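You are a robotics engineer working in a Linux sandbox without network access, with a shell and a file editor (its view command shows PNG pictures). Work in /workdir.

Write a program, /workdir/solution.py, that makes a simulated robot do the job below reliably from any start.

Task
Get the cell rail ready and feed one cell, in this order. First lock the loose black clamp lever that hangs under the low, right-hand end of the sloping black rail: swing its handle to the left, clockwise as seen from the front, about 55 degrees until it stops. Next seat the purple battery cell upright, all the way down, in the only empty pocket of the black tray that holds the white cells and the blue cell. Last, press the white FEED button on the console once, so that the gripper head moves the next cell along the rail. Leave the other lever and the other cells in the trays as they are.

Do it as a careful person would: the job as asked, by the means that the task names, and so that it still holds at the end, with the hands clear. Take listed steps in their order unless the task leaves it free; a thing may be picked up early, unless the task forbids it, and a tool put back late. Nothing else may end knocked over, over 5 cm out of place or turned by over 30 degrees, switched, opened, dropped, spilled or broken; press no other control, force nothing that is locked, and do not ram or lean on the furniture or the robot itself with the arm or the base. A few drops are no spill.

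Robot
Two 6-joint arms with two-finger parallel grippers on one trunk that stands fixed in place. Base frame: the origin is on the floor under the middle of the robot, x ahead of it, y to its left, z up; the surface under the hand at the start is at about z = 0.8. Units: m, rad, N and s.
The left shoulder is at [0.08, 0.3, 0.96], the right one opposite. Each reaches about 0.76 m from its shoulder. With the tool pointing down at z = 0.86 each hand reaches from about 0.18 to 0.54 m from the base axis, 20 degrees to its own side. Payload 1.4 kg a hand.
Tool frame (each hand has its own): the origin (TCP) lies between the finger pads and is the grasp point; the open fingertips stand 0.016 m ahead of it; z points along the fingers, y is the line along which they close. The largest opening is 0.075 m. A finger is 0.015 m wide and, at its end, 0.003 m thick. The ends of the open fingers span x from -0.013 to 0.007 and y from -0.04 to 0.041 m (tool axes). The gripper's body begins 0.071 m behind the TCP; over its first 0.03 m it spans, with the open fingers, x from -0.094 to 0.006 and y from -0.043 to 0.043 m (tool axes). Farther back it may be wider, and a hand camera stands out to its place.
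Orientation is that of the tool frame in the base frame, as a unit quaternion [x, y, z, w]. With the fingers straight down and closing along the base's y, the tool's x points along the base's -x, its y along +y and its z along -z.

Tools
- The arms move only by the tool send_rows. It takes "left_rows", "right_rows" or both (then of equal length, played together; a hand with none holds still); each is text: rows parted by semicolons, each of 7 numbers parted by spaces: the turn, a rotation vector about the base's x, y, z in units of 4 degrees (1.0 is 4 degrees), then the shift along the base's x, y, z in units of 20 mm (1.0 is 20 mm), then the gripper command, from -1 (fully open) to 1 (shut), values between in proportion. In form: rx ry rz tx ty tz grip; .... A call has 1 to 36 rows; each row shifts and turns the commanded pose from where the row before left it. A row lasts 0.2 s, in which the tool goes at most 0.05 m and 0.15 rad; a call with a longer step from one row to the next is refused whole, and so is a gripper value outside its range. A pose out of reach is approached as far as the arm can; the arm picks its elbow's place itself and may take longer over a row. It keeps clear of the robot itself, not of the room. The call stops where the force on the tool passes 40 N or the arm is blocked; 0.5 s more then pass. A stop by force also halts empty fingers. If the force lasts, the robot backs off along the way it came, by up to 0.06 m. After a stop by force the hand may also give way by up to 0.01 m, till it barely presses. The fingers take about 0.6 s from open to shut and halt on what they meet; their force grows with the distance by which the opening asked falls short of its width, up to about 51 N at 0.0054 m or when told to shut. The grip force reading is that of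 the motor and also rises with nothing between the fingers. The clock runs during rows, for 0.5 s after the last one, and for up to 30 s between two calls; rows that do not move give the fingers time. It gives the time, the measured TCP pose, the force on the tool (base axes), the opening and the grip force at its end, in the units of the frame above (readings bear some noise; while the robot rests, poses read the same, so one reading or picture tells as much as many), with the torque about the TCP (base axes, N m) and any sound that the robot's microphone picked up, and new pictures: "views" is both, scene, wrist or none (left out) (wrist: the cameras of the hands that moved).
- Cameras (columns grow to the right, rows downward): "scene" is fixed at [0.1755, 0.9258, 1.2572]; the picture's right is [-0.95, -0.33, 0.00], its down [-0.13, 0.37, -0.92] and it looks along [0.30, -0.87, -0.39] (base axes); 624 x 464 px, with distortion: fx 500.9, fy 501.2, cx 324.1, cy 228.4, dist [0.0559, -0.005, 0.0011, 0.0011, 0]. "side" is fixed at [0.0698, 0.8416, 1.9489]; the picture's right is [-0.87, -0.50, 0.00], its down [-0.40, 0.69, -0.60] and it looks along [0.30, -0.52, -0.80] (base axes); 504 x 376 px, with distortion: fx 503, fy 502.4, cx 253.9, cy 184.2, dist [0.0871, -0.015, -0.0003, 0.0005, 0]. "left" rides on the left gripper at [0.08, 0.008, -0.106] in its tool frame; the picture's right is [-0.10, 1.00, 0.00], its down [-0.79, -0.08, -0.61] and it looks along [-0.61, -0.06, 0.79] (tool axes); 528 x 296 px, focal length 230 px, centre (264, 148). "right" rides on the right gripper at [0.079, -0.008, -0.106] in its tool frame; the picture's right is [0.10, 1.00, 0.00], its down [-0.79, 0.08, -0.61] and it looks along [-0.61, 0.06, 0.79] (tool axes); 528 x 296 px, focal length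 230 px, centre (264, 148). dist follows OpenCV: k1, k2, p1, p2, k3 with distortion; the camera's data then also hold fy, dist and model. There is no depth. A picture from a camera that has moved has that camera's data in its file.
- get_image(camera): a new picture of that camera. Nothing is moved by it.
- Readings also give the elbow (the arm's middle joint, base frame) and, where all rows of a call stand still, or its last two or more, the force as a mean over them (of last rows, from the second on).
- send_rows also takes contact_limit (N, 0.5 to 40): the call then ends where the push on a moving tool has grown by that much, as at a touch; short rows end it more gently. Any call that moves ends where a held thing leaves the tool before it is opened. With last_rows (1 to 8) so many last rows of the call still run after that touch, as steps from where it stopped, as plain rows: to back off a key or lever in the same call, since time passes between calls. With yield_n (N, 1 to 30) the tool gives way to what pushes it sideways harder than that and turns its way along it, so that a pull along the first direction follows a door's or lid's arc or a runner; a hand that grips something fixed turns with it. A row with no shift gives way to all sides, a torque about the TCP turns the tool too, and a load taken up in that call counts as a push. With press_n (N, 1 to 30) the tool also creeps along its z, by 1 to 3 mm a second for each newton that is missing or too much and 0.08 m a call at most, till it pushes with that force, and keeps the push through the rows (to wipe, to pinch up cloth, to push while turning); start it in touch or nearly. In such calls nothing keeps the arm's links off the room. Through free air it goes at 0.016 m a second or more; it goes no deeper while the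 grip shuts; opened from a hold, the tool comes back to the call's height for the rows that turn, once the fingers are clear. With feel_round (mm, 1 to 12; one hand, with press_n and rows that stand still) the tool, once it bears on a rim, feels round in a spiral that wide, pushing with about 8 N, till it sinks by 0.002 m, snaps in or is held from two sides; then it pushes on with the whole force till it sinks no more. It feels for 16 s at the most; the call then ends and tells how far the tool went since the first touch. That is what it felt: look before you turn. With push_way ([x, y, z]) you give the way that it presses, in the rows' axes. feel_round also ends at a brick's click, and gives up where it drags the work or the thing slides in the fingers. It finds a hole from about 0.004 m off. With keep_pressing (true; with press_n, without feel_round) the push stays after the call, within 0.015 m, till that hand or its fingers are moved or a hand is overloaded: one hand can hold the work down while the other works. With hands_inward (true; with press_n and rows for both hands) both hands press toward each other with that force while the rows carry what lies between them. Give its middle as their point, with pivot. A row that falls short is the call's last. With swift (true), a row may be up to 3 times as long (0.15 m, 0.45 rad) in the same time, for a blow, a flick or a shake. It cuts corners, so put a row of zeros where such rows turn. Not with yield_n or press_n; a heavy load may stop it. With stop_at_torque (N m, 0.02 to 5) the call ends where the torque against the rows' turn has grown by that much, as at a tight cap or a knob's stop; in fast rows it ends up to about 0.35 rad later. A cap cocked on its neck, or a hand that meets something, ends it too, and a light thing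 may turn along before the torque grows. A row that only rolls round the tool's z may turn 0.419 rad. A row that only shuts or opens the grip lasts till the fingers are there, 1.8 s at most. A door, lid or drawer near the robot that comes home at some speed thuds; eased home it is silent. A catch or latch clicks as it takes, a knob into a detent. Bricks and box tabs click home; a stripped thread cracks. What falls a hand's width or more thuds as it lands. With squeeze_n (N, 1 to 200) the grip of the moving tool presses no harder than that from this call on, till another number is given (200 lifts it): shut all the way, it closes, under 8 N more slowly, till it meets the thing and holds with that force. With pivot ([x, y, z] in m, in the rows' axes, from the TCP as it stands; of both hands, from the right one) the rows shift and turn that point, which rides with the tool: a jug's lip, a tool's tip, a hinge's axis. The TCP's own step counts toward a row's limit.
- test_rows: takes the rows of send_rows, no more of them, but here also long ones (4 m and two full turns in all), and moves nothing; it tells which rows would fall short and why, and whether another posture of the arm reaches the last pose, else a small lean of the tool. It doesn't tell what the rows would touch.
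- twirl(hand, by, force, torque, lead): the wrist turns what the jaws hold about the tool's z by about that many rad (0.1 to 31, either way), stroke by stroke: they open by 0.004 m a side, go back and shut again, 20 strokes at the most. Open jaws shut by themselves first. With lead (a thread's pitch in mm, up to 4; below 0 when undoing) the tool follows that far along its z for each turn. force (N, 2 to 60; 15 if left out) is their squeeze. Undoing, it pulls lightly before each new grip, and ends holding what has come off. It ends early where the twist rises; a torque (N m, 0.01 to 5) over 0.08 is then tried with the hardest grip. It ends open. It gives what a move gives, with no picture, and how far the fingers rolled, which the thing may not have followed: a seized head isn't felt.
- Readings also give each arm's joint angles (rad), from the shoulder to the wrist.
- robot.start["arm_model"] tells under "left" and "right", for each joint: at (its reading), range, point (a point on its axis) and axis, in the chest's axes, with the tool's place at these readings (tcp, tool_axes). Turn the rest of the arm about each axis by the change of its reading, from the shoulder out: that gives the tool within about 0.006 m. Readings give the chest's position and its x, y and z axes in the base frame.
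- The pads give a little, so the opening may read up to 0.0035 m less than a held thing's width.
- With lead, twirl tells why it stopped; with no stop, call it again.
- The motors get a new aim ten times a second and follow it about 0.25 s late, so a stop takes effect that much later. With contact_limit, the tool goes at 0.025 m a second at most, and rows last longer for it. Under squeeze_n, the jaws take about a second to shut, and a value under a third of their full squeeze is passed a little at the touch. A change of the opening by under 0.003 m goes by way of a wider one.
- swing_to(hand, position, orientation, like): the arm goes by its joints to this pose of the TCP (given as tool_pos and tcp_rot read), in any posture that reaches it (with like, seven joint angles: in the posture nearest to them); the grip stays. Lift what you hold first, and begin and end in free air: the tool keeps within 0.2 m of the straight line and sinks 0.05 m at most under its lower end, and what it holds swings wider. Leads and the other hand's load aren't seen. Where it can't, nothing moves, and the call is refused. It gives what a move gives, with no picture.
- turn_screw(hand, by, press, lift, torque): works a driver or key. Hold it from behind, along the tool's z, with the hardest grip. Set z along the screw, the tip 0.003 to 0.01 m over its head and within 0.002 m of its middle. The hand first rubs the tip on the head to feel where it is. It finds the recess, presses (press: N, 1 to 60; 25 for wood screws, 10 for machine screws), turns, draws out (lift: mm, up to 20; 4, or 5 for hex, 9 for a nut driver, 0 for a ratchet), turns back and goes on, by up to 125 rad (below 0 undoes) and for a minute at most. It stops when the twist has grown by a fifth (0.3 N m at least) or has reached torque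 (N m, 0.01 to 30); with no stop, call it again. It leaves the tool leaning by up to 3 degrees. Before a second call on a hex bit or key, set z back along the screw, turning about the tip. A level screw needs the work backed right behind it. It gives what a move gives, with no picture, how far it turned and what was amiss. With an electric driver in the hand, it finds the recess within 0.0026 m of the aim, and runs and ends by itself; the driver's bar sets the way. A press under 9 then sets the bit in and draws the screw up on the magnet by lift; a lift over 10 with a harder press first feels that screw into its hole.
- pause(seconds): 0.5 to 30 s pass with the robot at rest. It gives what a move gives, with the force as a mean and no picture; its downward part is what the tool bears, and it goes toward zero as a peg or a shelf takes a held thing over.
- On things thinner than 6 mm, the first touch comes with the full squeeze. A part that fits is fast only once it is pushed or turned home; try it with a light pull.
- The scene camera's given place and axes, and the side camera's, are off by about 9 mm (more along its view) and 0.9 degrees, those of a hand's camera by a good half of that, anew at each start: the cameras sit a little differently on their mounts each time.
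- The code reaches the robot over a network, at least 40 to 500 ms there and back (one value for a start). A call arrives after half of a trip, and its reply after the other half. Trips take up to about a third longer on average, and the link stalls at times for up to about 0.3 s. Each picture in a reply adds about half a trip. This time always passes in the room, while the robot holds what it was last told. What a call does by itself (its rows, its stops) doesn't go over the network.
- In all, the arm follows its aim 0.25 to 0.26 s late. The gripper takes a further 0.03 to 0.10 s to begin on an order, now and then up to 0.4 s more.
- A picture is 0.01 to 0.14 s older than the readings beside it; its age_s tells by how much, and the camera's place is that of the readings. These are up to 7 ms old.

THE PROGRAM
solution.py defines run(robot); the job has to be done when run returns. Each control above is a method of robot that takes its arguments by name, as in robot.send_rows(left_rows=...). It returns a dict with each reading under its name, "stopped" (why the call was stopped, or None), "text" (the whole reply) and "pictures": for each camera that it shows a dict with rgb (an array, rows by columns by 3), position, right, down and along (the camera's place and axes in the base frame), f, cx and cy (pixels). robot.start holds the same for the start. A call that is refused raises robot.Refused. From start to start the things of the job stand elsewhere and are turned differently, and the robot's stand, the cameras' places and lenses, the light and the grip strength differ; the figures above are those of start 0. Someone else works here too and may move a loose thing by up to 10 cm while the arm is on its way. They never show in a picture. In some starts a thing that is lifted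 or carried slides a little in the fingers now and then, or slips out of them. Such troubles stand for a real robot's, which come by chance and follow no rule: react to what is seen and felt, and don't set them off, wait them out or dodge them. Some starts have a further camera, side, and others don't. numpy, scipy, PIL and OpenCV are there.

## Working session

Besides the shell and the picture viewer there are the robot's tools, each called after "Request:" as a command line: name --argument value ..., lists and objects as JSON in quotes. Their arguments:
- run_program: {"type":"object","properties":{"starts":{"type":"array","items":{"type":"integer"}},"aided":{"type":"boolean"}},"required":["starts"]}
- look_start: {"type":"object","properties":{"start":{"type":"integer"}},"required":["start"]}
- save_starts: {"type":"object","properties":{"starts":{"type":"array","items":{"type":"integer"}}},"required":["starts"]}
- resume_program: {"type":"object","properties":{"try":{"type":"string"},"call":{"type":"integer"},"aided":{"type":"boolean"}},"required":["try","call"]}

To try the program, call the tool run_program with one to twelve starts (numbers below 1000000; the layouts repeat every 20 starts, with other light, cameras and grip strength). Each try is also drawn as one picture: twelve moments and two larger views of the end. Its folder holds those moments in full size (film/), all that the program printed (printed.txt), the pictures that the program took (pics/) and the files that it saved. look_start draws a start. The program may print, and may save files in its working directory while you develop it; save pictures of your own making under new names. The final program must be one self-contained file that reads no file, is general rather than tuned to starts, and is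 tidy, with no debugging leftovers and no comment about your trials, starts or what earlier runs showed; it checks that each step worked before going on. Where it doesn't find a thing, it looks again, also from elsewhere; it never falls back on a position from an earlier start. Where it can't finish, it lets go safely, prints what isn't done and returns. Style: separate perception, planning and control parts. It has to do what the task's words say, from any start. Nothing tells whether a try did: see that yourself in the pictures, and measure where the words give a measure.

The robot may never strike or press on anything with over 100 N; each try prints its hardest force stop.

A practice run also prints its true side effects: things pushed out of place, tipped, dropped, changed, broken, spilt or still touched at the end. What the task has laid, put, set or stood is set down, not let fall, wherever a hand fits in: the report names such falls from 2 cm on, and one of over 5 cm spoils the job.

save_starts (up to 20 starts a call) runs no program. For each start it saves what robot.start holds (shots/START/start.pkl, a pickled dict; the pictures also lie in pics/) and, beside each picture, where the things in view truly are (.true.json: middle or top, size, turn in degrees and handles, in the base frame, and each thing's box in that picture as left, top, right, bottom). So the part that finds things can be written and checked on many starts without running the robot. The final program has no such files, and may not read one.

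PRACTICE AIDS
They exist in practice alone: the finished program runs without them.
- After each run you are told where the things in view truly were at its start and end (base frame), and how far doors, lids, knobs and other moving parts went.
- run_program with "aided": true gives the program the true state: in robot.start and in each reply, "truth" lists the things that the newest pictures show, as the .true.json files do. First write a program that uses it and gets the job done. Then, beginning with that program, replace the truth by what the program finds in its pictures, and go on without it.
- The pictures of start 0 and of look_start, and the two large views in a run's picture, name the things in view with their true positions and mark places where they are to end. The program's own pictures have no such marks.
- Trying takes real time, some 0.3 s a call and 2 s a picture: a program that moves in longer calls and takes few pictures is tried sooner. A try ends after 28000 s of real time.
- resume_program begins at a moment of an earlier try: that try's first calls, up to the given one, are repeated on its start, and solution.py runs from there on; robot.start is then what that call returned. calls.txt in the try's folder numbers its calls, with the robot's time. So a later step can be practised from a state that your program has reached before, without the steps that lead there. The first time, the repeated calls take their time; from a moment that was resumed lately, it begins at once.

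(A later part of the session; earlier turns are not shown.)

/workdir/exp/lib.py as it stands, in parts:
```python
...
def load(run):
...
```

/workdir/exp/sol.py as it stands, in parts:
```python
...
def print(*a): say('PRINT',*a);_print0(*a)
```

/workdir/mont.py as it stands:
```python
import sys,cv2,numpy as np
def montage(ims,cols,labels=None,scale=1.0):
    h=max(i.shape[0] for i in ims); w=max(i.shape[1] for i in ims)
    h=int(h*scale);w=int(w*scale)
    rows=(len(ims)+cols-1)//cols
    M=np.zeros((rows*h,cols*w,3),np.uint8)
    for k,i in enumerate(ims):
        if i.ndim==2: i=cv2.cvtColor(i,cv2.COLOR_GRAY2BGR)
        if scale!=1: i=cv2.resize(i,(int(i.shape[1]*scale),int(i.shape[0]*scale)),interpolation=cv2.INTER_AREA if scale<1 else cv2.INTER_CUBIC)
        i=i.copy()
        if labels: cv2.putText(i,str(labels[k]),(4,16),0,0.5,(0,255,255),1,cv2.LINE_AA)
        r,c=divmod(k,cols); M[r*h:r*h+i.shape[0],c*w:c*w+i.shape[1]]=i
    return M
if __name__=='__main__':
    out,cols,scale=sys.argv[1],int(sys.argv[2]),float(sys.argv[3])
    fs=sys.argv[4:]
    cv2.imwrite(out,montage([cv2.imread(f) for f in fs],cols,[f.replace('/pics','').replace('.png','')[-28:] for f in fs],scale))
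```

```bash
cd /workdir && cat src/e_*.py src/f_*.py
```

```text
# ======================================================================================
# Planning
# ======================================================================================

WIDEST, GRASP_OPENING, RELEASE_OPENING, LEVER_OPENING = 0.075, 0.06, 0.03, 0.036
IN_PADS, IN_TIPS = -0.002 * X, 0.008 * Z    # where a standing and a lying cell are held
OVER_CELL = CELL_LENGTH + 0.014
LIFT = 0.04 * Z     # from where the hand works to where its routes begin and end

# The way to the lever leads over the console and past the pusher; it ends with a view of it.
LEVER_WAY = [tool_pose((-0.08, -0.15, 0.23), 0, 30), tool_pose((0.08, -0.17, 0.20), 0, 50)]
LEVER_VIEWS = [tool_pose((0.17, -0.175, 0.19), 0, 68), tool_pose((0.14, -0.16, 0.21), -6, 58),
               tool_pose((0.20, -0.185, 0.19), 0, 74)]
LEVER_GATE = tool_pose((0.243, -0.195, 0.175), 0, 68)   # the camera is past the console here

# Places to search, the likeliest first, and free places in front of the console.
TRAY_PLACES = [(x, y, 0.04) for y in (0.13, 0.25, 0.0) for x in (-0.05, 0.08, -0.15)]
CELL_PLACES = np.array(list(product((-0.29, -0.2, -0.09, 0.03, 0.15),
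                                    (-0.42, -0.24, -0.06, 0.12, 0.3), [0.01])))
IN_FRONT = np.array([-0.18, -0.06, 0.01])
SPARE_PLACES = np.array(list(product((-0.22, -0.18, -0.14, -0.11), (-0.2, -0.15, -0.1, -0.05), [0])))


def lever_grip(angle, back=0.0):
    """The tool pose that holds the handle, or stands some way back from it."""
    level = tool_pose((0, 0, 0), pitch=86)[:3, :3]
    return frame(lever_point(angle, 0.047) - back * X, rotation(X * np.radians(angle)) @ level)


def grip_angle(tool):
    """The angle of the handle that a tool pose holds."""
    return bearing(tool[1:3, 1])


def planned_hold(lean, depth, where):
    """A cell in tool axes that is upright at a tool pitch of `lean`, held `depth` below its cap."""
    axis = tool_pose((0, 0, 0), pitch=lean)[2, :3]
    return Cell(where - (CELL_LENGTH - depth) * axis, axis)


UPRIGHT_HOLDS = [planned_hold(lean, depth, IN_PADS) for depth in (0.017, 0.012, 0.008)
                 for lean in (20, 25, 15, 30, 35, 10, 40, 44, 48, 52, 0)]
SLANTED_HOLDS = [planned_hold(lean, 0.018, IN_TIPS) for lean in (55, 60, 50, 65, 70, -45, -50)]
CROSSWISE_HOLDS = [planned_hold(sign * lean, depth, IN_TIPS) for depth in (0.035, 0.015, 0.055)
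                   for lean in (90, 75, 105, 60, 120) for sign in (1, -1)]


def holding_pose(hold, cell, yaw):
    """The tool pose, heading along a yaw, that has a held cell where `cell` is."""
    return cell.frame(direction(yaw + 90)) @ inv(hold.frame(Y))


def heading_along(hold, cell):
    """The yaw at which a hold takes a lying cell from above."""
    return bearing(cell.axis) + 180 * (hold.axis[0] > 0)


def raised(pose, height):
    return shifted(pose, max(height - pose[2, 3], 0) * Z)


class Planner:
    """Finds poses and routes that one arm reaches and that keep clear of the known things."""

    def __init__(self, tracker, tray, reserve=0.0, bend=0.5):
        self.tracker, self.tray, self.reserve, self.bend = tracker, tray, reserve, bend
        self.shoulder = carry(tracker.stand, tracker.linkage.points[0])
        robot = [post(*self.shoulder[:2], 0.066, 0.195), post(*tracker.stand[:2, 3], 0.11, 0.8)]
        self.solids = MACHINE + robot + (tray.solids() if tray else [])

    def outward(self, place):
        return bearing(place - self.shoulder)

    def reaches(self, pose):
        """Whether the arm gets there with play left in its joints and a bend in its elbow."""
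        linkage = self.tracker.linkage
        angles, reached = self.tracker.angles_for(pose, linkage.home)
        slack = np.minimum(angles - linkage.low, linkage.high - angles).min()
        slack = min(slack, 1.21 - abs(angles[4] - np.pi / 2))
        return reached and slack > 0.03 + 20 * self.reserve and angles[2] > self.bend

    def allows(self, poses, body, margin, floor=0.0):
        """Whether poses are in reach, with room round the hand and a margin round `body`."""
        points = np.array([carry(pose, np.vstack([body, HAND_BULK])) for pose in poses])
        if points[..., 2].min() < floor:
            return False
        room = distance_to(self.solids, points) - self.reserve
        clear = room.min() > margin and room[:, len(body):].min() > 0.01
        return clear and all(map(self.reaches, poses))

    def route(self, start, end, hold=None):
        """Waypoints up, across and down; a held cell is carried as low as is safe."""
        if hold:
            body, floor = np.vstack([finger_body(2 * CELL_RADIUS), hold.body()]), 0.012
        else:
            body, floor = finger_body(WIDEST), OVER_CELL
        yaw = self.outward((start + end)[:3, 3] / 2)
        between = tool_pose(self.shoulder * [1, 1, 0] + 0.28 * direction(yaw), yaw, 20)
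        for detour, height, tilt in product(([], [between]), np.arange(0.04, 0.23, 0.015), (0, 0.14)):
            legs = [raised(pose, height) @ frame(axes=rotation(-tilt * Y))
                    for pose in (start, *detour, end)]
            if self.allows(legs[:1] + path_through(legs, 0.015, 0.15), body, 0.013, floor):
                return legs + [end]
        return None

    def view(self, place, yaw, slant, distance, floor):
        """A tool pose whose camera sees a place along a yaw, at a slant from straight down."""
        options = []
        for aside, pitch in product(range(-100, 101, 20), range(-60, 56, 5)):
            pose = tool_pose((0, 0, 0), self.outward(place) + aside, pitch)
            camera = pose @ self.tracker.mount
            for back, swerve in product(range(3), (0, 30, -30)):
                sight = direction(yaw + swerve, slant + 8 * back) * distance * (1 + 0.15 * back)
                right, down, ahead = sight @ camera[:3, :3]
                if abs(right) < 0.9 * ahead and -0.52 * ahead < down < -0.12 * ahead:
                    cost = (0.6 * (right / ahead) ** 2 + 10 * (down / ahead + 0.27) ** 2
                            + abs(aside) / 200 + back / 8 + abs(swerve) / 70)
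                    options.append((cost, shifted(pose, place - sight - camera[:3, 3])))
        poses = (pose for _, pose in sorted(options, key=lambda option: option[0])[:300])
        body = finger_body(WIDEST)
        return next((pose for pose in poses if self.allows([pose], body, 0.02, floor)), None)

    def put_yaw(self, hold, foot):
        """The best heading at which a held cell can be stood at a place, and let go."""
        goal, outward, body = Cell(foot, Z), self.outward(foot), finger_body(RELEASE_OPENING)
        options = []
        for aside in range(-92, 93, 4):
            pose = holding_pose(hold, goal, outward + aside)
            room = distance_to(self.solids, carry(pose, HAND_BULK)).min()
            eye = (pose @ self.tracker.mount)[:3, 3] + TRAY_TOP * Z
            shown = in_sight(self.solids, eye, goal.ring(TRAY_TOP, CELL_RADIUS, 8)).mean()
            options.append((abs(aside) - 60 * shown - 2500 * min(room, 0.02), aside, pose))
        for _, aside, pose in sorted(options):
            if self.allows([pose, shifted(pose, LIFT)], body, 0.001, 0.006):
                return outward + aside
        return None

    def spare_places(self, near):
        free = SPARE_PLACES[distance_to(self.solids, SPARE_PLACES + 0.01 * Z) > 0.06]
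        return sorted(free, key=lambda foot: norm(foot - near) - 2 * min(foot[0], -0.14))

    def standing_rest(self, hold, places):
        """A held cell as stood on the first place where that works, and the heading for it."""
        choices = ((Cell(foot, Z), self.put_yaw(hold, foot)) for foot in places)
        return next((choice for choice in choices if choice[1] is not None), None)

    def lying_rest(self, hold, places):
        """The same for a cell that is laid down so that another hold can stand it up."""
        body = finger_body(GRASP_OPENING)
        for place, aside in product(places, (100, -100, 80, -80, 180, 140, -140, 50, -50, 0)):
            way = direction(self.outward(place) + aside)
            goal = Cell(place + CELL_RADIUS * Z - way * CELL_LENGTH / 2, way)
            pose = holding_pose(hold, goal, heading_along(hold, goal))
            if (self.allows([pose, shifted(pose, LIFT)], body, 0.01, -0.003)
                    and any(self.grasp_yaw(other, goal) is not None for other in SLANTED_HOLDS)):
                return goal, heading_along(hold, goal)
        return None

    def grasp(self, cell):
        """A hold and a heading to take the cell: to seat it, else to stand it, else to turn it."""
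        def to_seat(hold):
            return self.put_yaw(hold, self.tray.seat) is not None

        def to_stand(hold):
            return self.standing_rest(hold, self.spare_places(cell.middle)[:4])

        def to_lay(hold):
            return self.lying_rest(hold, self.spare_places(cell.middle)[:4])

        if not cell.stands:
            options = [*product([to_stand], SLANTED_HOLDS), *product([to_lay], CROSSWISE_HOLDS)]
        elif cell.axis[2] > 0:
            options = product([to_seat, to_stand], UPRIGHT_HOLDS)
        else:
            options = product([to_lay], map(Cell.flipped, SLANTED_HOLDS))
        for purpose, hold in options:
            yaw = self.grasp_yaw(hold, cell)
            if yaw is not None and purpose(hold):
                return hold, yaw
        return None

    def grasp_yaw(self, hold, cell):
        around = self.outward(cell.middle) + np.array([0, 20, -20, 40, -40, 65, -65, 90, -90])
        for yaw in around if cell.stands else [heading_along(hold, cell)]:
            pose = holding_pose(hold, cell, yaw)
            if self.allows([pose, shifted(pose, LIFT)], finger_body(GRASP_OPENING), 0.002):
                return yaw
        return None

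    def button_pose(self):
        """The tool pose whose shut fingertips touch the middle of FEED."""
        for pitch, aside in product((25, 32, 18, 40), (0, -15, 15, -30, 30)):
            pose = tool_pose(BUTTON_TOP * Z, self.outward(np.zeros(3)) + aside, pitch)
            pose = pose @ frame(-FINGER[0] * [1, 0, 1])
            body = finger_body(0)
            if self.allows([pose, shifted(pose, LIFT)], body[body[:, 2] < -0.01], 0.015):
                return pose
        raise Trouble("the FEED button cannot be reached")


def plan_grasp(tracker, tray, cell):
    """A grasp that leaves as much room and reach to spare as can be had."""
    plans = (Planner(tracker, tray, reserve, bend).grasp(cell)
             for reserve, bend in ((0.003, 0.72), (0.002, 0.57), (0, 0.5)))
    return next(filter(None, plans), None)
# ======================================================================================
# Control
# ======================================================================================

ROW_TIME, MOST_ROWS = 0.2, 36
BRISK, STEADY, SLOW = 0.13, 0.06, 0.025     # speeds
NO_PUSH = np.zeros(6)


class Hand:
    """Moves one soft arm to true poses: in the base frame until the bench is found, then in that.

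    Each joint is sent beyond its goal by what friction, sag and a wanted push take away.
    """

    STIFFNESS = np.array([80, 80, 80, 10, 10, 10])
    FRICTION = np.array([0.0024, 0.004, 0.0074, 0.005, 0.004, 0.004])
    FRICTION_PER_REACH = np.array([0, 0.019, 0, 0.018, 0, 0])
    SAG = np.array([0, -0.0017, -0.002, 0, 0, 0])

    def __init__(self, robot, side):
        self.robot, self.side = robot, side
        self.linkage = Linkage(robot.start, side)
        self.tracker = Tracker(self.linkage, robot.start)
        self.drag, self.play, self.push = np.zeros((3, 6))
        self.sag = self.SAG
        self.opening, self.photo = WIDEST, None
        self._take(robot.start)
        self.aim = self.first_pose = self.pose

    @property
    def holds_cell(self):
        return self.opening == 0 and abs(self.width - 2 * CELL_RADIUS) < 0.005

    def _take(self, reply):
        read, angles = self.linkage.read(reply)
        self.reply, self.width = reply, reply[self.side + "_width"]
        self.angles = self.linkage.inverse(read, angles)[0]
        meant = self.angles - self.play
        self.pose = self.tracker.true_pose(self.linkage.forward(meant)[0], meant)

    def _send(self, aims, look, **options):
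        for first in range(0, len(aims), MOST_ROWS):
            rows, last = [], self.aim
            for aim in aims[first:first + MOST_ROWS]:
                step, last = gap(last, aim), aim
                row = np.r_[np.degrees(step[3:]) / 4, step[:3] / 0.02, 1 - 2 * self.opening / WIDEST]
                rows.append(" ".join(f"{value:.5f}" for value in row))
            views = "wrist" if look and first + MOST_ROWS >= len(aims) else "none"
            self._take(self.robot.send_rows(**{self.side + "_rows": ";".join(rows)}, views=views,
                                            **options))
            self.aim, self.photo = last, None
            stop = self.reply["stopped"] or next((k for k in self.reply if "out of reach" in k), None)
            if stop:
                self.aim, self.push = self.linkage.read(self.reply)[0], NO_PUSH
                raise Setback(f"a move ended early: {stop}")
        if look and self.tracker.found:
            self._develop()

    def _develop(self):
        self.photo = self.tracker.develop(self.reply)
        self.tracker.update(self.reply, self.photo)
        self.pose = self.photo.pose @ inv(self.tracker.mount)
        self.play = self.angles - self.tracker.angles_for(self.pose, self.angles)[0]

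    def _lead(self, angles, drag, push):
        reach = self.linkage.forward(angles)[1][2]
        torques = self.tracker.torques(angles, push) + CELL_WEIGHT * self.holds_cell * reach
        friction = self.FRICTION + self.FRICTION_PER_REACH * abs(reach)
        return self.sag + drag * friction + torques / self.STIFFNESS

    def _aims(self, path, pushes):
        aims, angles, drag = [], self.angles, self.drag
        for pose, push in zip(path, pushes):
            goal, reached = self.tracker.angles_for(pose, angles)
            if not reached:
                raise Setback(f"the {self.side} arm cannot reach where it has to go")
            drag = np.clip(drag + (goal + self.play - angles) / 0.0006, -1, 1)
            angles = goal + self.play
            aims.append(self.linkage.forward(angles + self._lead(angles, drag, push))[0])
        self.drag, self.push = drag, pushes[-1]
        return path_through([self.aim] + aims + aims[-1:], 0.045, 0.14)

    def move(self, *poses, speed=BRISK, opening=None, look=False):
        """Go through poses in free air, and learn from the outcome how far the joints sag."""
        self.press(*poses, speed=speed, opening=opening, look=look)
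        lag = self.linkage.inverse(self.aim, self.angles)[0] - self.angles
        surprise = (lag - self._lead(self.angles, self.drag, NO_PUSH)) * (abs(self.drag) == 1)
        self.sag = self.sag + 0.2 * surprise / max(1, abs(surprise).max() / 0.01)

    def press(self, *poses, push=NO_PUSH, speed=SLOW, opening=None, look=False):
        """Go through poses in touch with something, building up a force and a torque."""
        self.opening = self.opening if opening is None else opening
        path = path_through([self.pose, *poses], speed * ROW_TIME, min(5 * speed * ROW_TIME, 0.11))
        last_step = gap(path[-1], ([self.pose] + path)[-2])
        path[-1:] = [nudged(path[-1], last_step * share) for share in (0.4, 0.12, 0)]
        self._send(self._aims(path, np.linspace(self.push, push, len(path) + 1)[1:]), look)

    def grip(self, opening, look=False):
        self.opening = opening
        self._send([self.aim] * 3, look)

    def look(self):
        """A photo from where the hand is."""
        if self.photo is None:
            self._send([self.aim], True)
        return self.photo

    def find_bench(self, table):
        """Look for the console in the last picture."""
        if self.tracker.search(self.reply, table):
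            self._develop()
        return self.tracker.found
```

```bash
cd /workdir && cat src/g_*.py; cat exp/log.py exp/lib.py exp/t18.py ed.py o.sh exp/show.py
```

```text
# ======================================================================================
# The job
# ======================================================================================

def downward(force):
    return np.r_[-force * Z, 0, 0, 0]


def clockwise(torque):
    return np.r_[0, 0, 0, torque * X]


class Job:
    def __init__(self, robot):
        self.hands = [Hand(robot, side) for side in ("right", "left")]
        self.hand = self.hands[0]
        self.table = self.hand.pose[2, 3] - 0.085
        self.tray = None
        self.hold = None        # the cell in tool axes, while it is in the hand

    @property
    def planner(self):
        return Planner(self.hand.tracker, self.tray)

    # Getting about

    def sight_console(self, hand, yaw):
        """Raise a hand and look for the console along a yaw from its shoulder."""
        place = hand.linkage.points[0] * [1, 1, 0] + 0.3 * direction(yaw) + (self.table + 0.21) * Z
        hand.move(raised(hand.pose, self.table + 0.125), tool_pose(place, yaw, 25), look=True)
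        return hand.find_bench(self.table)

    def find_bench(self, hands):
        for yaw, hand in product((0, 20, -20, 40, -40), hands):
            if self.sight_console(hand, yaw):
                self.hand = hand
                return
        raise Trouble("the console was not found")

    def choose_hand(self, place):
        """Go on with the hand whose shoulder is clearly nearer to a place."""
        def distance(hand):
            shoulder = carry(self.hand.tracker.stand, hand.linkage.points[0])
            return norm(shoulder - place) + 0.08 * (hand is not self.hand)

        if not self.hand.tracker.found:
            self.find_bench(self.hands)
        hand = min(self.hands, key=distance)
        if hand is not self.hand:
            self.withdraw()
            self.hand = hand
            if not hand.tracker.found:
                self.find_bench([hand])

    def travel(self, pose, opening=None):
        route = self.planner.route(self.hand.pose, pose, self.hold)
        if route is None:
            raise Setback("there is no free way for the hand")
        if opening not in (None, self.hand.opening):
            self.hand.move(route.pop(0))
        self.hand.move(*route, opening=opening, look=True)

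    def look_at(self, place, slant, distance, yaw=None, floor=OVER_CELL):
        """A photo of a place, or None if the camera cannot get there."""
        place, planner = np.array(place), self.planner
        yaw = planner.outward(place) if yaw is None else yaw
        pose = planner.view(place, yaw, slant, distance, floor)
        if pose is None or planner.route(self.hand.pose, pose, self.hold) is None:
            return None
        self.travel(pose, None if self.hold else GRASP_OPENING)
        return self.hand.photo

    def withdraw(self):
        hand = self.hand
        if hand.tracker.found:
            place = carry(hand.tracker.stand, hand.first_pose[:3, 3] + [-0.07, 0, 0.1])
            self.travel(tool_pose(place, self.planner.outward(place), 15))

    # The lever

    def lock_lever(self):
        self.choose_hand(LEVER_WAY[0][:3, 3])
        self.travel(LEVER_WAY[0], LEVER_OPENING)
        self.hand.move(LEVER_WAY[1], look=True)
        try:
            angle = self.see_lever()
            for _ in range(3):
                stopped = self.swing_lever(angle)
                angle = self.see_lever()
                if stopped and angle > LEVER_LOCKED - 5:
                    return
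            raise Trouble("the lever did not reach its stop")
        finally:
            self.hand.move(*LEVER_WAY[::-1])

    def see_lever(self):
        for view in LEVER_VIEWS:
            self.hand.move(view, look=True)
            angle = lever_angle(self.hand.photo)
            if self.hand.photo.anchored and angle is not None:
                return angle
        raise Trouble("the lever was not found")

    def swing_lever(self, angle):
        """Grip the handle, turn it and let go; tells whether its stop was felt."""
        hand = self.hand
        hand.move(LEVER_GATE, lever_grip(angle, 0.035), look=True)
        try:
            hand.move(lever_grip(angle), speed=STEADY)
            hand.grip(0)
            return 0.008 < hand.width < 0.019 and self.turn_to_stop()
        finally:
            hand.press(hand.pose)
            hand.grip(LEVER_OPENING)
            hand.move(shifted(hand.pose, -0.035 * X), LEVER_GATE, speed=STEADY)

    def turn_to_stop(self):
        hand = self.hand
        sweep = np.linspace(grip_angle(hand.pose), LEVER_LOCKED, 10)[1:]
        hand.press(*map(lever_grip, sweep), push=clockwise(0.3), speed=STEADY)
        for torque in (0.45, 0.5, 0.55, 0.7, 0.85, 1.0):
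            before = grip_angle(hand.pose)
            hand.press(lever_grip(before + 1), push=clockwise(torque))
            if grip_angle(hand.pose) < before + 0.4 and before > LEVER_LOCKED - 3:
                return True
        return False

    # The cell

    def seat_cell(self):
        last_seen = IN_FRONT
        for _ in range(10):
            try:
                self.survey_tray()
                cell = self.locate_cell(last_seen)
                last_seen = cell.middle
                self.choose_hand((cell.middle + self.tray.seat) / 2)
                self.pick_up(cell)
                last_seen = self.deliver() if cell.axis[2] > 0.5 else self.set_down()
                if self.is_seated(last_seen):
                    return
            except Setback as setback:
                print(f"Starting again with the cell: {setback}.")
                if self.hold:
                    last_seen = self.set_down()
        raise Trouble("the purple cell could not be seated")

    def survey_tray(self):
        for (slant, aside), place in product(((35, 15), (45, -10)), TRAY_PLACES):
            yaw = self.planner.outward(np.array(place)) + aside
            photo = self.look_at(place, slant, 0.3, yaw)
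            tray = photo and find_tray(photo)
            if tray:
                self.tray = tray
                return
        raise Trouble("the black tray with one empty pocket was not found")

    def locate_cell(self, last_seen):
        places = [last_seen, *sorted(CELL_PLACES, key=lambda place: norm(place - last_seen))]
        for slant, place in product((20, 42), places):
            photo = self.look_at(place, slant, 0.32)
            cell = photo and find_cell(photo, self.planner.solids)
            if cell:
                photo = self.look_at(cell.middle, 28, 0.22) or photo
                cell = find_cell(photo, self.planner.solids)
            if cell:
                return self.find_cap(cell, photo)
        raise Trouble("the purple cell was not found")

    def find_cap(self, cell, photo):
        """The cell with its axis toward the end that shows the cap."""
        if cell.stands:
            return cell.flipped() if cap_marks(photo, [cell])[0] < CAP_MARK else cell
        marks = []
        for end in (cell, cell.flipped()):
            photo = self.look_at(end.at(CELL_LENGTH), 35, 0.22, bearing(-end.axis), floor=0.03)
            seen = photo and follow_cell(photo, end, self.planner.solids)
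            marks.append(cap_marks(photo, [seen])[0] if seen else np.nan)
        first, second = np.nan_to_num(marks, nan=CAP_MARK)
        return cell if first > second else cell.flipped()

    def pick_up(self, cell):
        hand = self.hand
        plan = plan_grasp(hand.tracker, self.tray, cell)
        if plan is None:
            raise Setback("the hand cannot get at it")
        hold, yaw = plan
        self.travel(shifted(holding_pose(hold, cell, yaw), LIFT), GRASP_OPENING)
        for tolerance in (0.002, 0.002, 0.002, 0.003, 0.003, 0.004):
            seen = follow_cell(hand.photo, cell, self.planner.solids)
            if seen is None:
                raise Setback("it is not where it was")
            grasp = holding_pose(hold, seen, yaw)
            if norm(gap(hand.pose, grasp)[:3]) < tolerance:
                break
            hand.move(raised(grasp, hand.pose[2, 3] - 0.005), grasp, speed=STEADY, look=True)
        else:
            raise Setback("the fingers do not get round it")
        hand.grip(0, look=True)
        hold = seen.carried(inv(hand.pose))
        self.hold = Cell(hold.foot * [1, 0, 1], unit(hold.axis * [1, 0, 1]))
        self.held_cell()
        hand.move(shifted(hand.pose, 0.02 * Z), speed=STEADY, look=True)
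        self.held_cell()

    def held_cell(self):
        """Where the held cell is now, by the fingers' opening and a photo."""
        hand = self.hand
        photo = hand.look()
        if not hand.holds_cell:
            self.hold = None
            raise Setback("it is not in the fingers")
        self.hold = follow_hold(photo, hand.pose, self.hold, self.planner.solids)
        return self.hold.carried(hand.pose)

    def deliver(self):
        """Put the held cell into its pocket, or stand it on the table for a better grip."""
        yaw = self.planner.put_yaw(self.hold, self.tray.seat)
        if yaw is None:
            return self.set_down()
        self.travel(holding_pose(self.hold, Cell(self.tray.seat + LIFT, Z), yaw))
        for offset in ((0, 0), (0, 0), (2, 0), (-2, 0), (0, 2), (0, -2), (4, 0), (-4, 0)):
            if self.hover(yaw, np.r_[offset, 0] / 1000) and self.enter_pocket():
                self.lower_and_release(Cell(self.tray.seat, Z), RELEASE_OPENING)
                return self.tray.seat
        raise Setback("it does not go into the pocket")

    def hover(self, yaw, offset):
        """Bring the held cell upright just over the pocket, watching both; tells whether it is there."""
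        hand = self.hand
        for tolerance in (0.001, 0.001, 0.001, 0.001, 0.0015, 0.0015, 0.002):
            cell = self.held_cell()
            hand.photo.cover(carry(inv(hand.photo.pose), cell.outline(hand.photo.eye)[:, 0]))
            tray = follow_tray(hand.photo, self.tray)
            if tray is None:
                raise Setback("the tray is not where it was")
            self.tray = tray
            goal = Cell(tray.seat * [1, 1, 0] + offset + (TRAY_TOP + 0.006) * Z, Z)
            miss = goal.foot - cell.foot
            if norm(miss[:2]) < tolerance and miss[2] > -0.005 and cell.axis[2] > 0.999:
                return True
            pose = holding_pose(self.hold, goal, yaw)
            hand.move(raised(hand.pose, pose[2, 3]), pose, speed=SLOW, look=True)
        return False

    def enter_pocket(self):
        """Lower the cell into the pocket's mouth. If it lands on the rim, that tells how it hangs."""
        hand = self.hand
        above = hand.pose
        height = self.hold.carried(above).foot[2]
        hand.press(shifted(above, (TRAY_TOP - 0.013 - height) * Z), look=True)
        cell = self.held_cell()
        if cell.foot[2] < TRAY_TOP - 0.006:
            return True
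        foot = hand.photo.spot(hand.photo.pixels(cell.foot), TRAY_TOP)
        grip = cell.at((hand.pose[:3, 3] - cell.foot) @ cell.axis)
        self.hold = Cell(foot, unit(grip - foot)).carried(inv(hand.pose))
        hand.move(above, speed=SLOW, look=True)
        return False

    def lower_and_release(self, goal, opening):
        hand = self.hand
        drop = goal.middle[2] - self.hold.carried(hand.pose).middle[2]
        hand.press(shifted(hand.pose, drop * Z), push=downward(2), look=True)
        self.held_cell()
        hand.press(hand.pose)
        hand.grip(opening)
        self.hold = None
        hand.move(shifted(hand.pose, LIFT), speed=STEADY)

    def set_down(self):
        """Stand the held cell on a free part of the table, or else lay it there."""
        planner = self.planner
        places = planner.spare_places(self.hand.pose[:3, 3])
        plan = planner.standing_rest(self.hold, places) or planner.lying_rest(self.hold, places)
        if plan is None:
            raise Trouble("there is no place to put the cell down")
        goal, yaw = plan
        self.travel(shifted(holding_pose(self.hold, goal, yaw), 0.025 * Z))
        self.held_cell()
        self.hand.move(shifted(holding_pose(self.hold, goal, yaw), 0.008 * Z), speed=STEADY)
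        self.lower_and_release(goal, GRASP_OPENING)
        return goal.middle

    def is_seated(self, last_seen):
        if norm(last_seen - self.tray.seat) > 0.01:
            return False
        for slant, aside in ((45, 25), (40, 45), (45, 0)):
            photo = self.look_at(self.tray.seat + 0.04 * Z, slant, 0.22,
                                 self.planner.outward(self.tray.seat) + aside)
            self.tray = photo and follow_tray(photo, self.tray) or self.tray
            cell = photo and seated_cell(photo, self.tray)
            if cell and cell.foot[2] < TRAY_FLOOR + 0.004:
                return True
        return False

    # The button

    def press_feed(self):
        self.choose_hand(np.zeros(3))
        hand, touch = self.hand, self.planner.button_pose()
        self.travel(shifted(touch, LIFT), opening=0)
        for force in (3, 6, 10):
            for _ in range(4):
                hand.move(shifted(touch, 0.009 * Z), speed=STEADY, look=True)
                if norm(gap(hand.pose, touch)[:2]) < 0.002:
                    break
            before = display_text(hand.photo)
            hand.press(shifted(touch, -0.002 * Z), push=downward(force), look=True)
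            clicked = "click" in hand.reply.get("heard", "")
            feeding = text_changed(before, display_text(hand.photo))
            hand.move(shifted(touch, LIFT), speed=STEADY)
            if clicked or feeding:
                return
        raise Trouble("the FEED button did not respond")

    def finish(self):
        """Put down what is still held, and take the hand out of the way."""
        if self.hold:
            self.set_down()
        self.withdraw()


def run(robot):
    job = Job(robot)
    steps = [("lock the clamp lever", job.lock_lever), ("seat the purple cell", job.seat_cell),
             ("press FEED", job.press_feed)]
    try:
        while steps:
            steps[0][1]()
            print(f"Done: {steps.pop(0)[0]}.")
    except (Trouble, robot.Refused) as trouble:
        print(f"Not done: {', '.join(name for name, _ in steps)} ({trouble}).")
    try:
        job.finish()
    except (Trouble, robot.Refused) as trouble:
        print(f"The hand could not be cleared away ({trouble}).")
import pickle,sys,traceback
np.set_printoptions(precision=1,suppress=True,linewidth=200)
LOG=[];OUT=[];TRUTH={}
def say(*a): OUT.append(' '.join(str(x) for x in a))
def _truth(r):
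    t=r.get('truth',[]);TRUTH.update({x['name']:x for x in (t if isinstance(t,list) else t['things'])})
_send0=Hand._send
def _send(s,aims,look,**o):
    try: _send0(s,aims,look,**o)
    finally:
        r=s.reply;_truth(r);f=sys._getframe(1);names=[]
        while f and f.f_code.co_name!='run': names.append(f.f_code.co_name);f=f.f_back
        g=getattr(s,'goal',s.pose);e=gap(g,s.pose)
        lag=s.linkage.inverse(s.aim,s.angles)[0]-s.angles-s.drag*s.FRICTION-s.sag
        say(len(LOG),'<'.join(n for n in names[:4] if n not in('press',)),r['time_s'],'at',s.pose[:3,3]*1e3,'err',e[:3]*1e3,np.degrees(e[3:]),'lag',(lag*1e3).round().astype(int),'w',round(s.width*1e3,1),r['stopped'] or '',r.get('heard') or '','' if s.photo is None or s.photo.anchored else 'UNANCHORED')
        LOG.append(dict(r,hand=s.side,pose=s.pose,cam=None if s.photo is None else s.photo.pose,mount=s.tracker.mount,goal=g,covered=None if s.photo is None else np.packbits(s.photo.covered),who=names,lag=lag+s.drag*s.FRICTION+s.sag,drag=s.drag,q=s.angles))
Hand._send=_send
_aims0=Hand._aims
def _aims(s,path,pushes): s.goal=path[-1];return _aims0(s,path,pushes)
Hand._aims=_aims
_run0=run
def run(robot):
    LOG[:]=[dict(robot.start)];OUT[:]=[];_truth(robot.start)
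    try: _run0(robot)
    except Exception: print(traceback.format_exc()[-900:])
    finally: open('out.txt','w').write('\n'.join(OUT)+'\n');pickle.dump(LOG,open('log.pkl','wb'))
def check(c):
    if 'purple returned cell' not in TRUTH: return ''
    t=TRUTH['purple returned cell'];O=np.r_[TRUTH['white feed button']['centre'][:2],.8]
    return f"true-err {(c.middle+O-t['centre'])*1e3} tilt {t.get('tilt')} vs {np.degrees(np.arccos(min(1,c.axis[2]))):.1f}"
def _wrap(name,fmt):
    f=globals()[name]
    def g(*a,**k):
        FITS.clear();r=f(*a,**k);say('  ',name,None if r is None else fmt(r,*a),' '.join(FITS[-6:]));return r
    globals()[name]=g
FITS=[];_fit0=fit_outline
def fit_outline(*a,**k):
    f=_fit0(*a,**k);FITS.append(f'{f.hits}/{f.shown}');return f
_lean=lambda h:round(float(np.degrees(np.arctan2(-h.axis[0],-h.axis[2]))),1)
_c=lambda c,*a:f'{c.middle*1e3} ax {c.axis*57} {check(c)}'
for _n in('find_cell','follow_cell','seated_cell'): _wrap(_n,_c)
for _n in('find_tray','follow_tray'): _wrap(_n,lambda t,*a:f'{t.seat*1e3} {np.degrees(t.place[2]):.1f}')
_wrap('follow_hold',lambda h,p,tool,*a:f'{h.foot*1e3} lean {_lean(h)} foot {h.carried(tool).foot*1e3} {check(h.carried(tool))}')
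_wrap('lever_angle',lambda r,*a:r);_wrap('text_changed',lambda r,*a:r)
_cm0=cap_marks
def cap_marks(*a): r=_cm0(*a);say('   marks',(r*100).round());return r
_g0=Planner.grasp
def _g(s,c): r=_g0(s,c);say('   grasp',s.reserve,r and (_lean(r[0]),(r[0].foot*1e3).round(),round(float(r[1]))));return r
Planner.grasp=_g
_print0=print
def print(*a): say('PRINT',*a);_print0(*a)
from sol import *
import pickle,time,sys,glob
sys.path.insert(0,'/workdir')
from mont import montage
np.set_printoptions(precision=1,suppress=True,linewidth=200)
def things(r):
    t=r.get('truth',[]);return {x['name']:x for x in (t if isinstance(t,list) else t['things'])}
def load(run):
    L=pickle.load(open(f'/workdir/runs/{run}/log.pkl','rb'));P={};T={}
    for i,r in enumerate(L):
        T={**T,**things(r)}
        if r.get('cam') is None: continue
        h=r['hand'];p=Photo(r['pictures'][h]);p.pose=r['cam'];p.covered=np.unpackbits(r['covered']).reshape(296,528).copy();p.rgb=r['pictures'][h]['rgb'];p.T=T;p.now=things(r);p.r=r;p.tool=r['pose'];p.who=r['who']
        if T: p.O=np.r_[T['white feed button']['centre'][:2],.8]
        if "black infeed tray pocket eight" in T: p.tray=Tray(np.r_[(T["black infeed tray pocket eight"]["top"]-p.O-POCKETS[4])[:2],0],4)
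        P[i]=p
    return P
def draw(p,outs,s=4,box=None,img=None,pad=15):
    rgb=p.rgb if img is None else np.repeat(np.clip(img,0,255)[...,None],3,2)
    im=cv2.resize((255*(rgb[...,::-1]/255.)**.8).astype(np.uint8),None,fx=s,fy=s,interpolation=cv2.INTER_CUBIC);A=[]
    for o,col in zip(outs,((0,0,255),(0,255,0),(255,255,0))):
        px,n=p.trace(carry(inv(p.pose),o));A.append(px)
        for a,b in zip(px,n):
            f=lambda q:tuple(int(round(16*((v+.5)*s-.5))) for v in np.clip(q,-999,999))
            cv2.circle(im,f(a),18,col,-1,cv2.LINE_AA,4)
    if box is None: A=np.vstack(A);box=np.r_[A.min(0)-pad,A.max(0)+pad].clip(0,[527,295,528,296]).astype(int)
    return im[box[1]*s:box[3]*s,box[0]*s:box[2]*s]
def save(ims,cols,lab=None): cv2.imwrite('/workdir/v/a.png',montage(ims,cols,lab))
from lib import *
from t6 import lean
for run in sys.argv[1:]:
    run=run.split('/')[-1];P=load(run);hold=None;out=[]
    for i,p in P.items():
        so=MACHINE+p.tray.solids();w=p.r[p.r['hand']+'_width']
        if p.who[:2]==['grip','pick_up']:
            c=find_cell(P[i-1],so)
            if c is None: print('nocell',i);hold=None;continue
            c=follow_cell(P[i-1],c,so) or c;hold=c.carried(inv(p.tool))
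            if hold.axis[0]>0: hold=hold.flipped()
            hold=Cell(hold.foot*[1,0,1],unit(hold.axis*[1,0,1]))
        if abs(w-.0202)>.003: hold=None
        if hold is None: continue
        r=[]
        for s in (0,.004,.012):
            h0=Cell(hold.at(s),hold.axis);h=follow_hold(p,p.tool,h0,so)
            r.append(np.nan if h is h0 else 99 if abs(lean(h)-lean(hold))>1 else (h.foot-hold.foot)@hold.axis*1e3)
        out.append([i]+r)
    o=np.array(out);print(run,len(o),'kept',np.isnan(o[:,1:]).sum(0),'med',np.nanmedian(o[:,1:],0),'bad',[list(map(float,x.round())) for x in o if (abs(x[1:])>1.8).any()][:8])
def sub(p,*pairs):
    p='/workdir/'+p;s=open(p).read()
    for a,b in zip(pairs[::2],pairs[1::2]):
        assert s.count(a)==1,(p,a,s.count(a))
        s=s.replace(a,b)
    open(p,'w').write(s)
def cut(p,a,b,new):
    p='/workdir/'+p;s=open(p).read();assert s.count(a)==1,(a,s.count(a));i=s.index(a);j=s.index(b,i) if b else len(s)
    open(p,'w').write(s[:i]+new+s[j:])
#!/bin/bash
# o.sh run from to
awk -v a=$2 -v b=$3 '/^[0-9]/{n=$1} n>=a && n<=b' runs/$1/out.txt | sed 's/lag \[[^]]*\]//; s/  */ /g; s/\[ /[/g' | cut -c1-${4:-170}
import sys,pickle,cv2,numpy as np
sys.path.insert(0,'/workdir')
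from mont import montage
run=sys.argv[1]; cols=int(sys.argv[2]); sc=float(sys.argv[3]); idx=[int(a) for a in sys.argv[4:]]
L=pickle.load(open(f'/workdir/runs/{run}/log.pkl','rb'))
ims=[];lab=[]
for i in (idx or range(len(L))):
    for k,p in L[i].get('pictures',{}).items():
        if k in('left','right'):
            ims.append((255*(p['rgb'][...,::-1]/255.)**.75).astype(np.uint8));lab.append(f'{i} {k}')
cv2.imwrite('/workdir/v/a.png',montage(ims,cols,lab,sc))
```

```bash
cd /workdir && ls runs && cd exp && python3 -c "
from lib import *
P=load('013_start26')
p=P[29]
print(p.now['purple returned cell']); print(p.now.get('black infeed tray pocket eight')); print([ (k,v) for k,v in p.T.items() if 'tray' in k and 'pocket' not in k])
" ; cd .. ; ./o.sh 013_start26 18 60 200
```

```text
003_start12
004_start0
004_start2
005_start13
005_start18
005_start3
005_start9
006_start32
007_start1
008_start1
009_start12
009_start33
009_start4
010_start17
011_start12
011_start33
011_start4
012_start0
012_start12
012_start15
012_start17
012_start2
012_start5
013_start21
013_start23
013_start26
013_start27
013_start28
013_start29
013_start30
013_start32
{'name': 'purple returned cell', 'centre': [0.41, -0.098, 0.861], 'size': [0.021, 0.021, 0.07], 'yaw': -4.0, 'tilt': 0, 'foot_top_z': [0.826, 0.896]}
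{'name': 'black infeed tray pocket eight', 'top': [0.413, -0.097, 0.803], 'size': [0.024, 0.024], 'yaw': -90.0}
[('green finished tray', {'name': 'green finished tray', 'centre': [0.411, 0.11, 0.813], 'size': [0.082, 0.158, 0.026], 'yaw': -90.0, 'tilt': 0, 'foot_top_z': [0.8, 0.826]}), ('black infeed tray', {'name': 'black infeed tray', 'centre': [0.394, -0.04, 0.813], 'size': [0.158, 0.082, 0.026], 'yaw': -90.0, 'tilt': 0, 'foot_top_z': [0.8, 0.826]})]
18 move<travel<look_at 45.0 at [-83. -149.3 233.6] err [-1.1 -0.5 1.1] [-0. 0. 0.] w 35.8 
19 move<travel<look_at 48.5 at [-90.2 62.6 189.3] err [-2. 2.7 -2.1] [-0.2 -0.2 0. ] w 59.8 
 marks [46. 41. 40. 38. -1. 34. 31. 29.]
 find_tray [-104.7 82.9 3. ] 0.1 82/128 66/93 97/112 46/140 87/121 110/124
20 move<travel<look_at 53.0 at [-220.5 -63.1 196.3] err [-0.1 0.8 1.9] [0.2 -0.1 0.2] w 59.8 
 find_cell [-235.6 30. 35. ] ax [0. 0. 57.] true-err [-1.6 1. 0. ] tilt 0 vs 0.0 47/48 23/48
21 move<travel<look_at 56.1 at [-255. 23.8 126.9] err [-4.3 -1.9 0.1] [0.1 -0.1 -0.5] w 59.8 
 find_cell [-234.6 30.1 35. ] ax [0. 0. 57.] true-err [-0.6 1.1 0. ] tilt 0 vs 0.0 42/48 23/48
 marks [39.]
 grasp 0.003 (20.0, array([16., -0., 50.]), 34)
22 move<travel<pick_up 58.8 at [-236.5 30.1 90.7] err [-0.4 1. -1.6] [-0.3 0.4 0.3] w 59.8 
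 follow_cell [-233.8 30.5 35.7] ax [0. 0. 57.] true-err [0.2 1.5 0.7] tilt 0 vs 0.0 47/48
23 move<pick_up<seat_cell 61.4 at [-235.6 29. 53.7] err [-0.3 -0.4 0.7] [-0.1 0.4 -0.2] w 59.8 
 follow_cell [-233.7 30.9 36.1] ax [0. 0. 57.] true-err [0.3 1.9 1.1] tilt 0 vs 0.0 43/48
24 grip<pick_up<seat_cell 63.3 at [-236.8 28. 51.7] err [-1.5 -1.4 -1.4] [-0.1 0.6 -0.3] w 20.3 
 follow_hold [13. 0.2 49.5] lean 19.5 foot [-233.6 30.8 0.6] true-err [0.6 1.5 0.6] tilt 0 vs 0.4 26/27
25 move<pick_up<seat_cell 65.4 at [-237.1 26.8 71. ] err [-0.3 -1.2 -0.7] [0.2 -0. -0.1] w 20.3 
 follow_hold [13. 0.3 49.5] lean 19.5 foot [-233.9 29.7 20. ] true-err [0.3 1.4 0. ] tilt 0 vs 0.6 26/27
26 move<travel<deliver 69.4 at [-108.2 79.8 91.2] err [0.1 -1. -2.8] [-0.3 0.2 0.2] w 20.3 
 follow_hold [13.2 0.3 50. ] lean 19.5 foot [-104.8 81.8 39.6] true-err [1.3 0.9 -1.4] tilt 1 vs 0.3 21/28
 follow_tray [-104.2 82.6 3. ] 0.1 72/110
27 move<hover<deliver 71.7 at [-108.2 79.2 81.7] err [-0.4 -1.2 -1.9] [-0.1 0.3 -0.1] w 20.3 
 follow_hold [13.1 0.2 49.9] lean 19.5 foot [-104.7 81.1 30.3] true-err [1.4 1.4 -0.7] tilt 1 vs 0.4 23/27
 follow_tray [-104.5 82.7 3. ] 0.1 62/106
28 move<hover<deliver 73.8 at [-108. 80.1 82. ] err [0.1 -0.4 -1.4] [-0.1 0.2 -0.1] w 20.3 
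 follow_hold [13.2 0.3 50. ] lean 19.5 foot [-104.6 82.4 30.5] true-err [1.5 1.4 -1.5] tilt 0 vs 0.2 20/27
 follow_tray [-104.3 82.6 3. ] 0.2 61/108
29 enter_pocket<deliver<seat_cell 76.4 at [-109. 80. 76.3] err [-1. -0.1 11.8] [0.3 -0.2 0. ] w 20.3 
 follow_hold [13.1 -0.1 49.6] lean 19.5 foot [-105.2 82.2 25.2] true-err [1.7 1.2 -0.8] tilt 0 vs 0.2 18/27
30 move<enter_pocket<deliver 78.5 at [-110.3 78.6 79. ] err [-2.3 -1.5 -3. ] [-0.3 0.3 -0. ] w 20.3 
 follow_hold [13.7 -0.2 49.2] lean 20.3 foot [-107.6 79.9 28. ] true-err [1. 0.6 -1. ] tilt 1 vs 1.5 20/27
 follow_tray [-104.3 82.6 3. ] 0.1 69/101
31 move<hover<deliver 80.8 at [-108. 81. 83.9] err [-0.1 0.7 1. ] [0.1 -0. 0.3] w 20.3 
 follow_hold [13.8 -0.1 49.4] lean 20.3 foot [-104.5 83.6 32.8] true-err [1.5 1.5 -0.2] tilt 1 vs 0.1 22/27
 follow_tray [-104.2 82.8 3. ] 0.1 61/106
32 enter_pocket<deliver<seat_cell 83.3 at [-105.9 81.5 75.8] err [2.1 0.5 11.7] [0.4 -0.6 -0.1] w 20.3 
 follow_hold [13.7 -0.2 49.4] lean 20.3 foot [-101.8 84.3 24.8] true-err [1.8 1. -1.2] tilt 2 vs 0.8 21/27
33 move<enter_pocket<deliver 85.3 at [-106.8 80.7 85. ] err [1.2 -0.3 1.1] [0. 0.1 0.1] w 20.3 
 follow_hold [14.7 -0.1 48.6] lean 21.6 foot [-104.4 82.7 34.3] true-err [0.3 1. -0.7] tilt 1 vs 1.3 22/27
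 follow_tray [-103.6 83. 3. ] 0.3 65/108
34 move<hover<deliver 87.5 at [-104.6 81.5 83.4] err [0.5 0.9 0.8] [-0.1 0.2 -0. ] w 20.3 
 follow_hold [14.7 -0.3 48.6] lean 21.6 foot [-101.2 83.7 32.8] true-err [0.8 0.9 -0.2] tilt 2 vs 0.3 26/27
 follow_tray [-103.8 82.8 3. ] 0.3 55/107
35 move<hover<deliver 89.6 at [-104.7 81.4 82.9] err [0.5 1.1 0.3] [-0.1 -0.1 -0. ] w 20.3 
 follow_hold [14.7 -0.2 48.6] lean 21.6 foot [-101.2 83.8 32.3] true-err [0.7 0.9 -0.7] tilt 2 vs 0.3 23/28
 follow_tray [-103.9 82.9 3. ] 0.2 54/107
36 move<hover<deliver 91.7 at [-106.3 78.6 82.1] err [-1.1 -1.7 -0.5] [0.2 -0.2 -0.3] w 20.3 
 follow_hold [14.7 -0.1 48.7] lean 21.6 foot [-102.8 81.4 31.5] true-err [1.1 1.3 -0.5] tilt 2 vs 0.3 26/28
 follow_tray [-103.7 82.9 3. ] 0.2 61/109
37 move<hover<deliver 93.8 at [-105.1 78.8 84.9] err [-0. -1.6 2.2] [0.1 -0.3 -0.3] w 20.3 
 follow_hold [14.6 -0.2 48.5] lean 21.6 foot [-101.4 81.4 34.5] true-err [0.4 1.3 -0.5] tilt 2 vs 0.3 22/28
 follow_tray [-104. 82.8 3. ] 0.3 63/111
38 move<hover<deliver 96.0 at [-104.9 80.8 82.6] err [0.5 0.5 0.2] [0.1 0.2 0. ] w 20.3 
 follow_hold [14.7 -0.1 48.6] lean 21.6 foot [-101.7 83.5 32. ] true-err [0.4 1.5 0. ] tilt 2 vs 0.2 25/28
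 follow_tray [-103.8 82.7 3. ] 0.2 57/109
39 enter_pocket<deliver<seat_cell 98.5 at [-100.6 83.3 76.1] err [4.3 2.5 12.5] [0.6 -1.3 0.1] w 20.3 
 follow_hold [14.7 -0.1 48.6] lean 21.6 foot [-96.2 86.5 25.6] true-err [1.1 1.1 -0.4] tilt 3 vs 1.3 26/28
40 move<enter_pocket<deliver 100.5 at [-104.3 81.4 83.3] err [0.6 0.6 0.7] [0. 0.1 0.1] w 20.3 
 follow_hold [15.1 -0.2 48.4] lean 22.1 foot [-101.5 83.8 32.7] true-err [0.9 1. -0.3] tilt 2 vs 0.6 23/28
 follow_tray [-103.7 82.9 3. ] 0.4 50/108
41 move<hover<deliver 102.6 at [-108.6 78.7 81.3] err [0.5 -1.6 -1.2] [-0.3 0.1 -0.3] w 20.3 
 follow_hold [15. -0.3 48.3] lean 22.1 foot [-105.3 81. 30.9] true-err [0.7 1.2 -0.1] tilt 2 vs 0.4 22/28
 follow_tray [-104.1 82.9 3. ] 0.2 68/107
42 move<hover<deliver 104.7 at [-108.2 80.1 81.7] err [1.2 -0.2 -0.7] [0.1 -0.1 -0. ] w 20.3 
 follow_hold [15. -0.3 48.3] lean 22.1 foot [-104.8 82.9 31.4] true-err [0.2 0.8 0.4] tilt 3 vs 0.2 20/28
 follow_tray [-104.1 82.9 3. ] 0.1 67/105
43 move<hover<deliver 106.8 at [-110.6 78.9 81.6] err [-1.1 -1.4 -0.8] [-0.1 0.3 0.1] w 20.3 
 follow_hold [15.1 0.3 48.5] lean 22.1 foot [-107.7 81.9 31. ] true-err [0.6 1.7 0. ] tilt 2 vs 0.5 23/28
 follow_tray [-104. 82.9 3. ] 0.2 72/103
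44 move<hover<deliver 109.0 at [-107.2 81.2 83.9] err [2. 1.1 1.2] [0.3 -0.2 0.1] w 20.3 
 follow_hold [15. -0.2 48.3] lean 22.1 foot [-103.6 83.9 33.5] true-err [0.2 0.8 -0.5] tilt 3 vs 0.3 20/28
 follow_tray [-103.9 82.8 3. ] 0.2 67/108
45 move<hover<deliver 111.1 at [-109. 80.8 82.4] err [0.3 0.6 0. ] [0. -0.1 0.2] w 20.3 
 follow_hold [15.1 0. 48.4] lean 22.1 foot [-105.6 83.6 31.9] true-err [0.3 1.5 -0.1] tilt 3 vs 0.2 23/28
 follow_tray [-104.1 82.8 3. ] 0.2 68/106
46 enter_pocket<deliver<seat_cell 113.6 at [-105.5 82.8 75.9] err [3.5 2. 12.4] [0.7 -1.2 -0. ] w 20.3 
 follow_hold [15. 0.2 48.2] lean 22.1 foot [-101.1 86.4 25.8] true-err [1.1 1.8 -0.2] tilt 4 vs 1.6 20/28
47 move<enter_pocket<deliver 115.7 at [-109.5 82.8 80.8] err [-0.5 2. -1.6] [-0.1 -0.1 -0.1] w 20.3 
 follow_hold [15.2 -0.1 48.3] lean 22.3 foot [-106.2 85.3 30.3] true-err [0.8 1.4 0.3] tilt 3 vs 0.1 19/24
 follow_tray [-103.8 82.9 3. ] 0.2 67/106
48 move<hover<deliver 117.8 at [-108.2 83.3 83.6] err [-1. 1. 1.2] [-0.1 0.1 0.1] w 20.3 
 follow_hold [15.3 -0.3 48.4] lean 22.3 foot [-104.8 85.7 33.1] true-err [1.2 0.8 0.1] tilt 3 vs 0.2 21/28
 follow_tray [-103.4 82.9 3. ] 0.2 69/106
49 move<hover<deliver 119.9 at [-108.2 81.5 80.1] err [-1.4 -0.9 -2.5] [-0.1 0.2 -0.1] w 20.3 
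 follow_hold [15.3 -0.3 48.3] lean 22.3 foot [-105. 83.9 29.6] true-err [1.1 1. -0.4] tilt 3 vs 0.2 25/28
 follow_tray [-103.5 82.9 3. ] 0.1 66/105
50 move<hover<deliver 122.0 at [-104.4 82.8 83.5] err [2.5 0.5 1. ] [0.1 -0.5 -0.2] w 20.3 
 follow_hold [15.2 -0.1 48.1] lean 22.3 foot [-100.6 85.7 33.3] true-err [1.1 1.6 0.3] tilt 3 vs 0.5 23/28
 follow_tray [-103.5 82.9 3. ] 0.3 73/108
51 move<hover<deliver 124.2 at [-108.4 81. 80.7] err [-1.5 -1.2 -1.6] [-0.2 0.4 0.2] w 20.3 
 follow_hold [15.2 0. 48.2] lean 22.3 foot [-105.5 83.7 30.2] true-err [0.8 0.7 0.2] tilt 2 vs 0.5 25/28
 follow_tray [-103.7 83. 3. ] 0.2 68/105
52 move<hover<deliver 126.3 at [-107.8 80.7 82. ] err [-0.8 -1.6 -0.4] [-0. -0. -0.2] w 20.3 
 follow_hold [15.2 0. 48.3] lean 22.3 foot [-104.5 83.4 31.5] true-err [0.5 1.4 -0.5] tilt 3 vs 0.0 21/28
 follow_tray [-103.8 82.9 3. ] 0.3 73/108
53 move<hover<deliver 128.4 at [-107.2 81.3 83.8] err [-0. -0.9 1.3] [-0.2 0.1 -0.1] w 20.3 
 follow_hold [15.3 -0.1 48.4] lean 22.3 foot [-103.9 83.8 33.2] true-err [0.2 0.9 0.2] tilt 3 vs 0.2 21/28
 follow_tray [-103.8 82.9 3. ] 0.3 64/107
54 enter_pocket<deliver<seat_cell 131.1 at [-102.5 84.2 75.8] err [4.6 2.8 12.3] [0.6 -1.5 0. ] w 20.3 
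 follow_hold [15.2 -0.1 48.2] lean 22.3 foot [-98. 87.2 25.6] true-err [1.2 0.9 -0.4] tilt 4 vs 1.4 21/28
55 move<enter_pocket<deliver 133.2 at [-106. 82.8 84. ] err [1.2 1.5 0.2] [0.1 -0.2 0.1] w 20.3 
 follow_hold [15.7 0.1 48.2] lean 22.8 foot [-103. 85.3 33.5] true-err [0.3 1.4 -0.5] tilt 3 vs 0.5 19/28
 follow_tray [-103.3 83. 3. ] 0.3 67/107
56 move<hover<deliver 135.3 at [-107.4 80.5 81.4] err [-0.7 2.1 -1. ] [0. 0.3 0. ] w 20.3 
 follow_hold [15.6 -0.2 48.1] lean 22.8 foot [-104.1 82.9 31.1] true-err [1. 1. 0.1] tilt 3 vs 0.2 21/27
 follow_tray [-103.5 83.1 3. ] 0.3 68/106
57 move<hover<deliver 137.4 at [-107.8 77.5 81.7] err [-0.9 -1.2 -0.7] [-0.1 0. -0.2] w 20.3 
 follow_hold [15.7 -0.5 48.2] lean 22.8 foot [-104.2 79.6 31.2] true-err [0.7 0.8 0.2] tilt 3 vs 0.3 19/27
 follow_tray [-103.4 83.2 3. ] 0.3 61/108
58 move<hover<deliver 139.5 at [-106.8 77.3 83.8] err [0.1 -1.5 1.3] [-0.5 -0.1 0.1] w 20.3 
 follow_hold [15.6 -0.3 48.1] lean 22.8 foot [-103.3 79.4 33.4] true-err [0.6 0.8 -0.6] tilt 3 vs 0.5 23/28
 follow_tray [-103.3 83. 3. ] 0.2 67/109
59 move<hover<deliver 141.7 at [-106.9 78.6 81.4] err [-0.2 0.1 -1. ] [-0.1 0. -0.1] w 20.3 
 follow_hold [15.6 -0.4 48. ] lean 22.8 foot [-103.5 81. 31.1] true-err [0.5 1.1 0.1] tilt 3 vs 0.2 24/28
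 follow_tray [-103.3 83.2 3. ] 0.2 66/109
60 enter_pocket<deliver<seat_cell 144.2 at [-106.8 78.7 62.9] err [0.1 0.1 -0.4] [0. 0.1 0. ] w 20.3 
 follow_hold [15.6 -0.4 48. ] lean 22.8 foot [-103.4 81.1 12.6] true-err [0.6 1.2 -0.4] tilt 3 vs 0.1 
```

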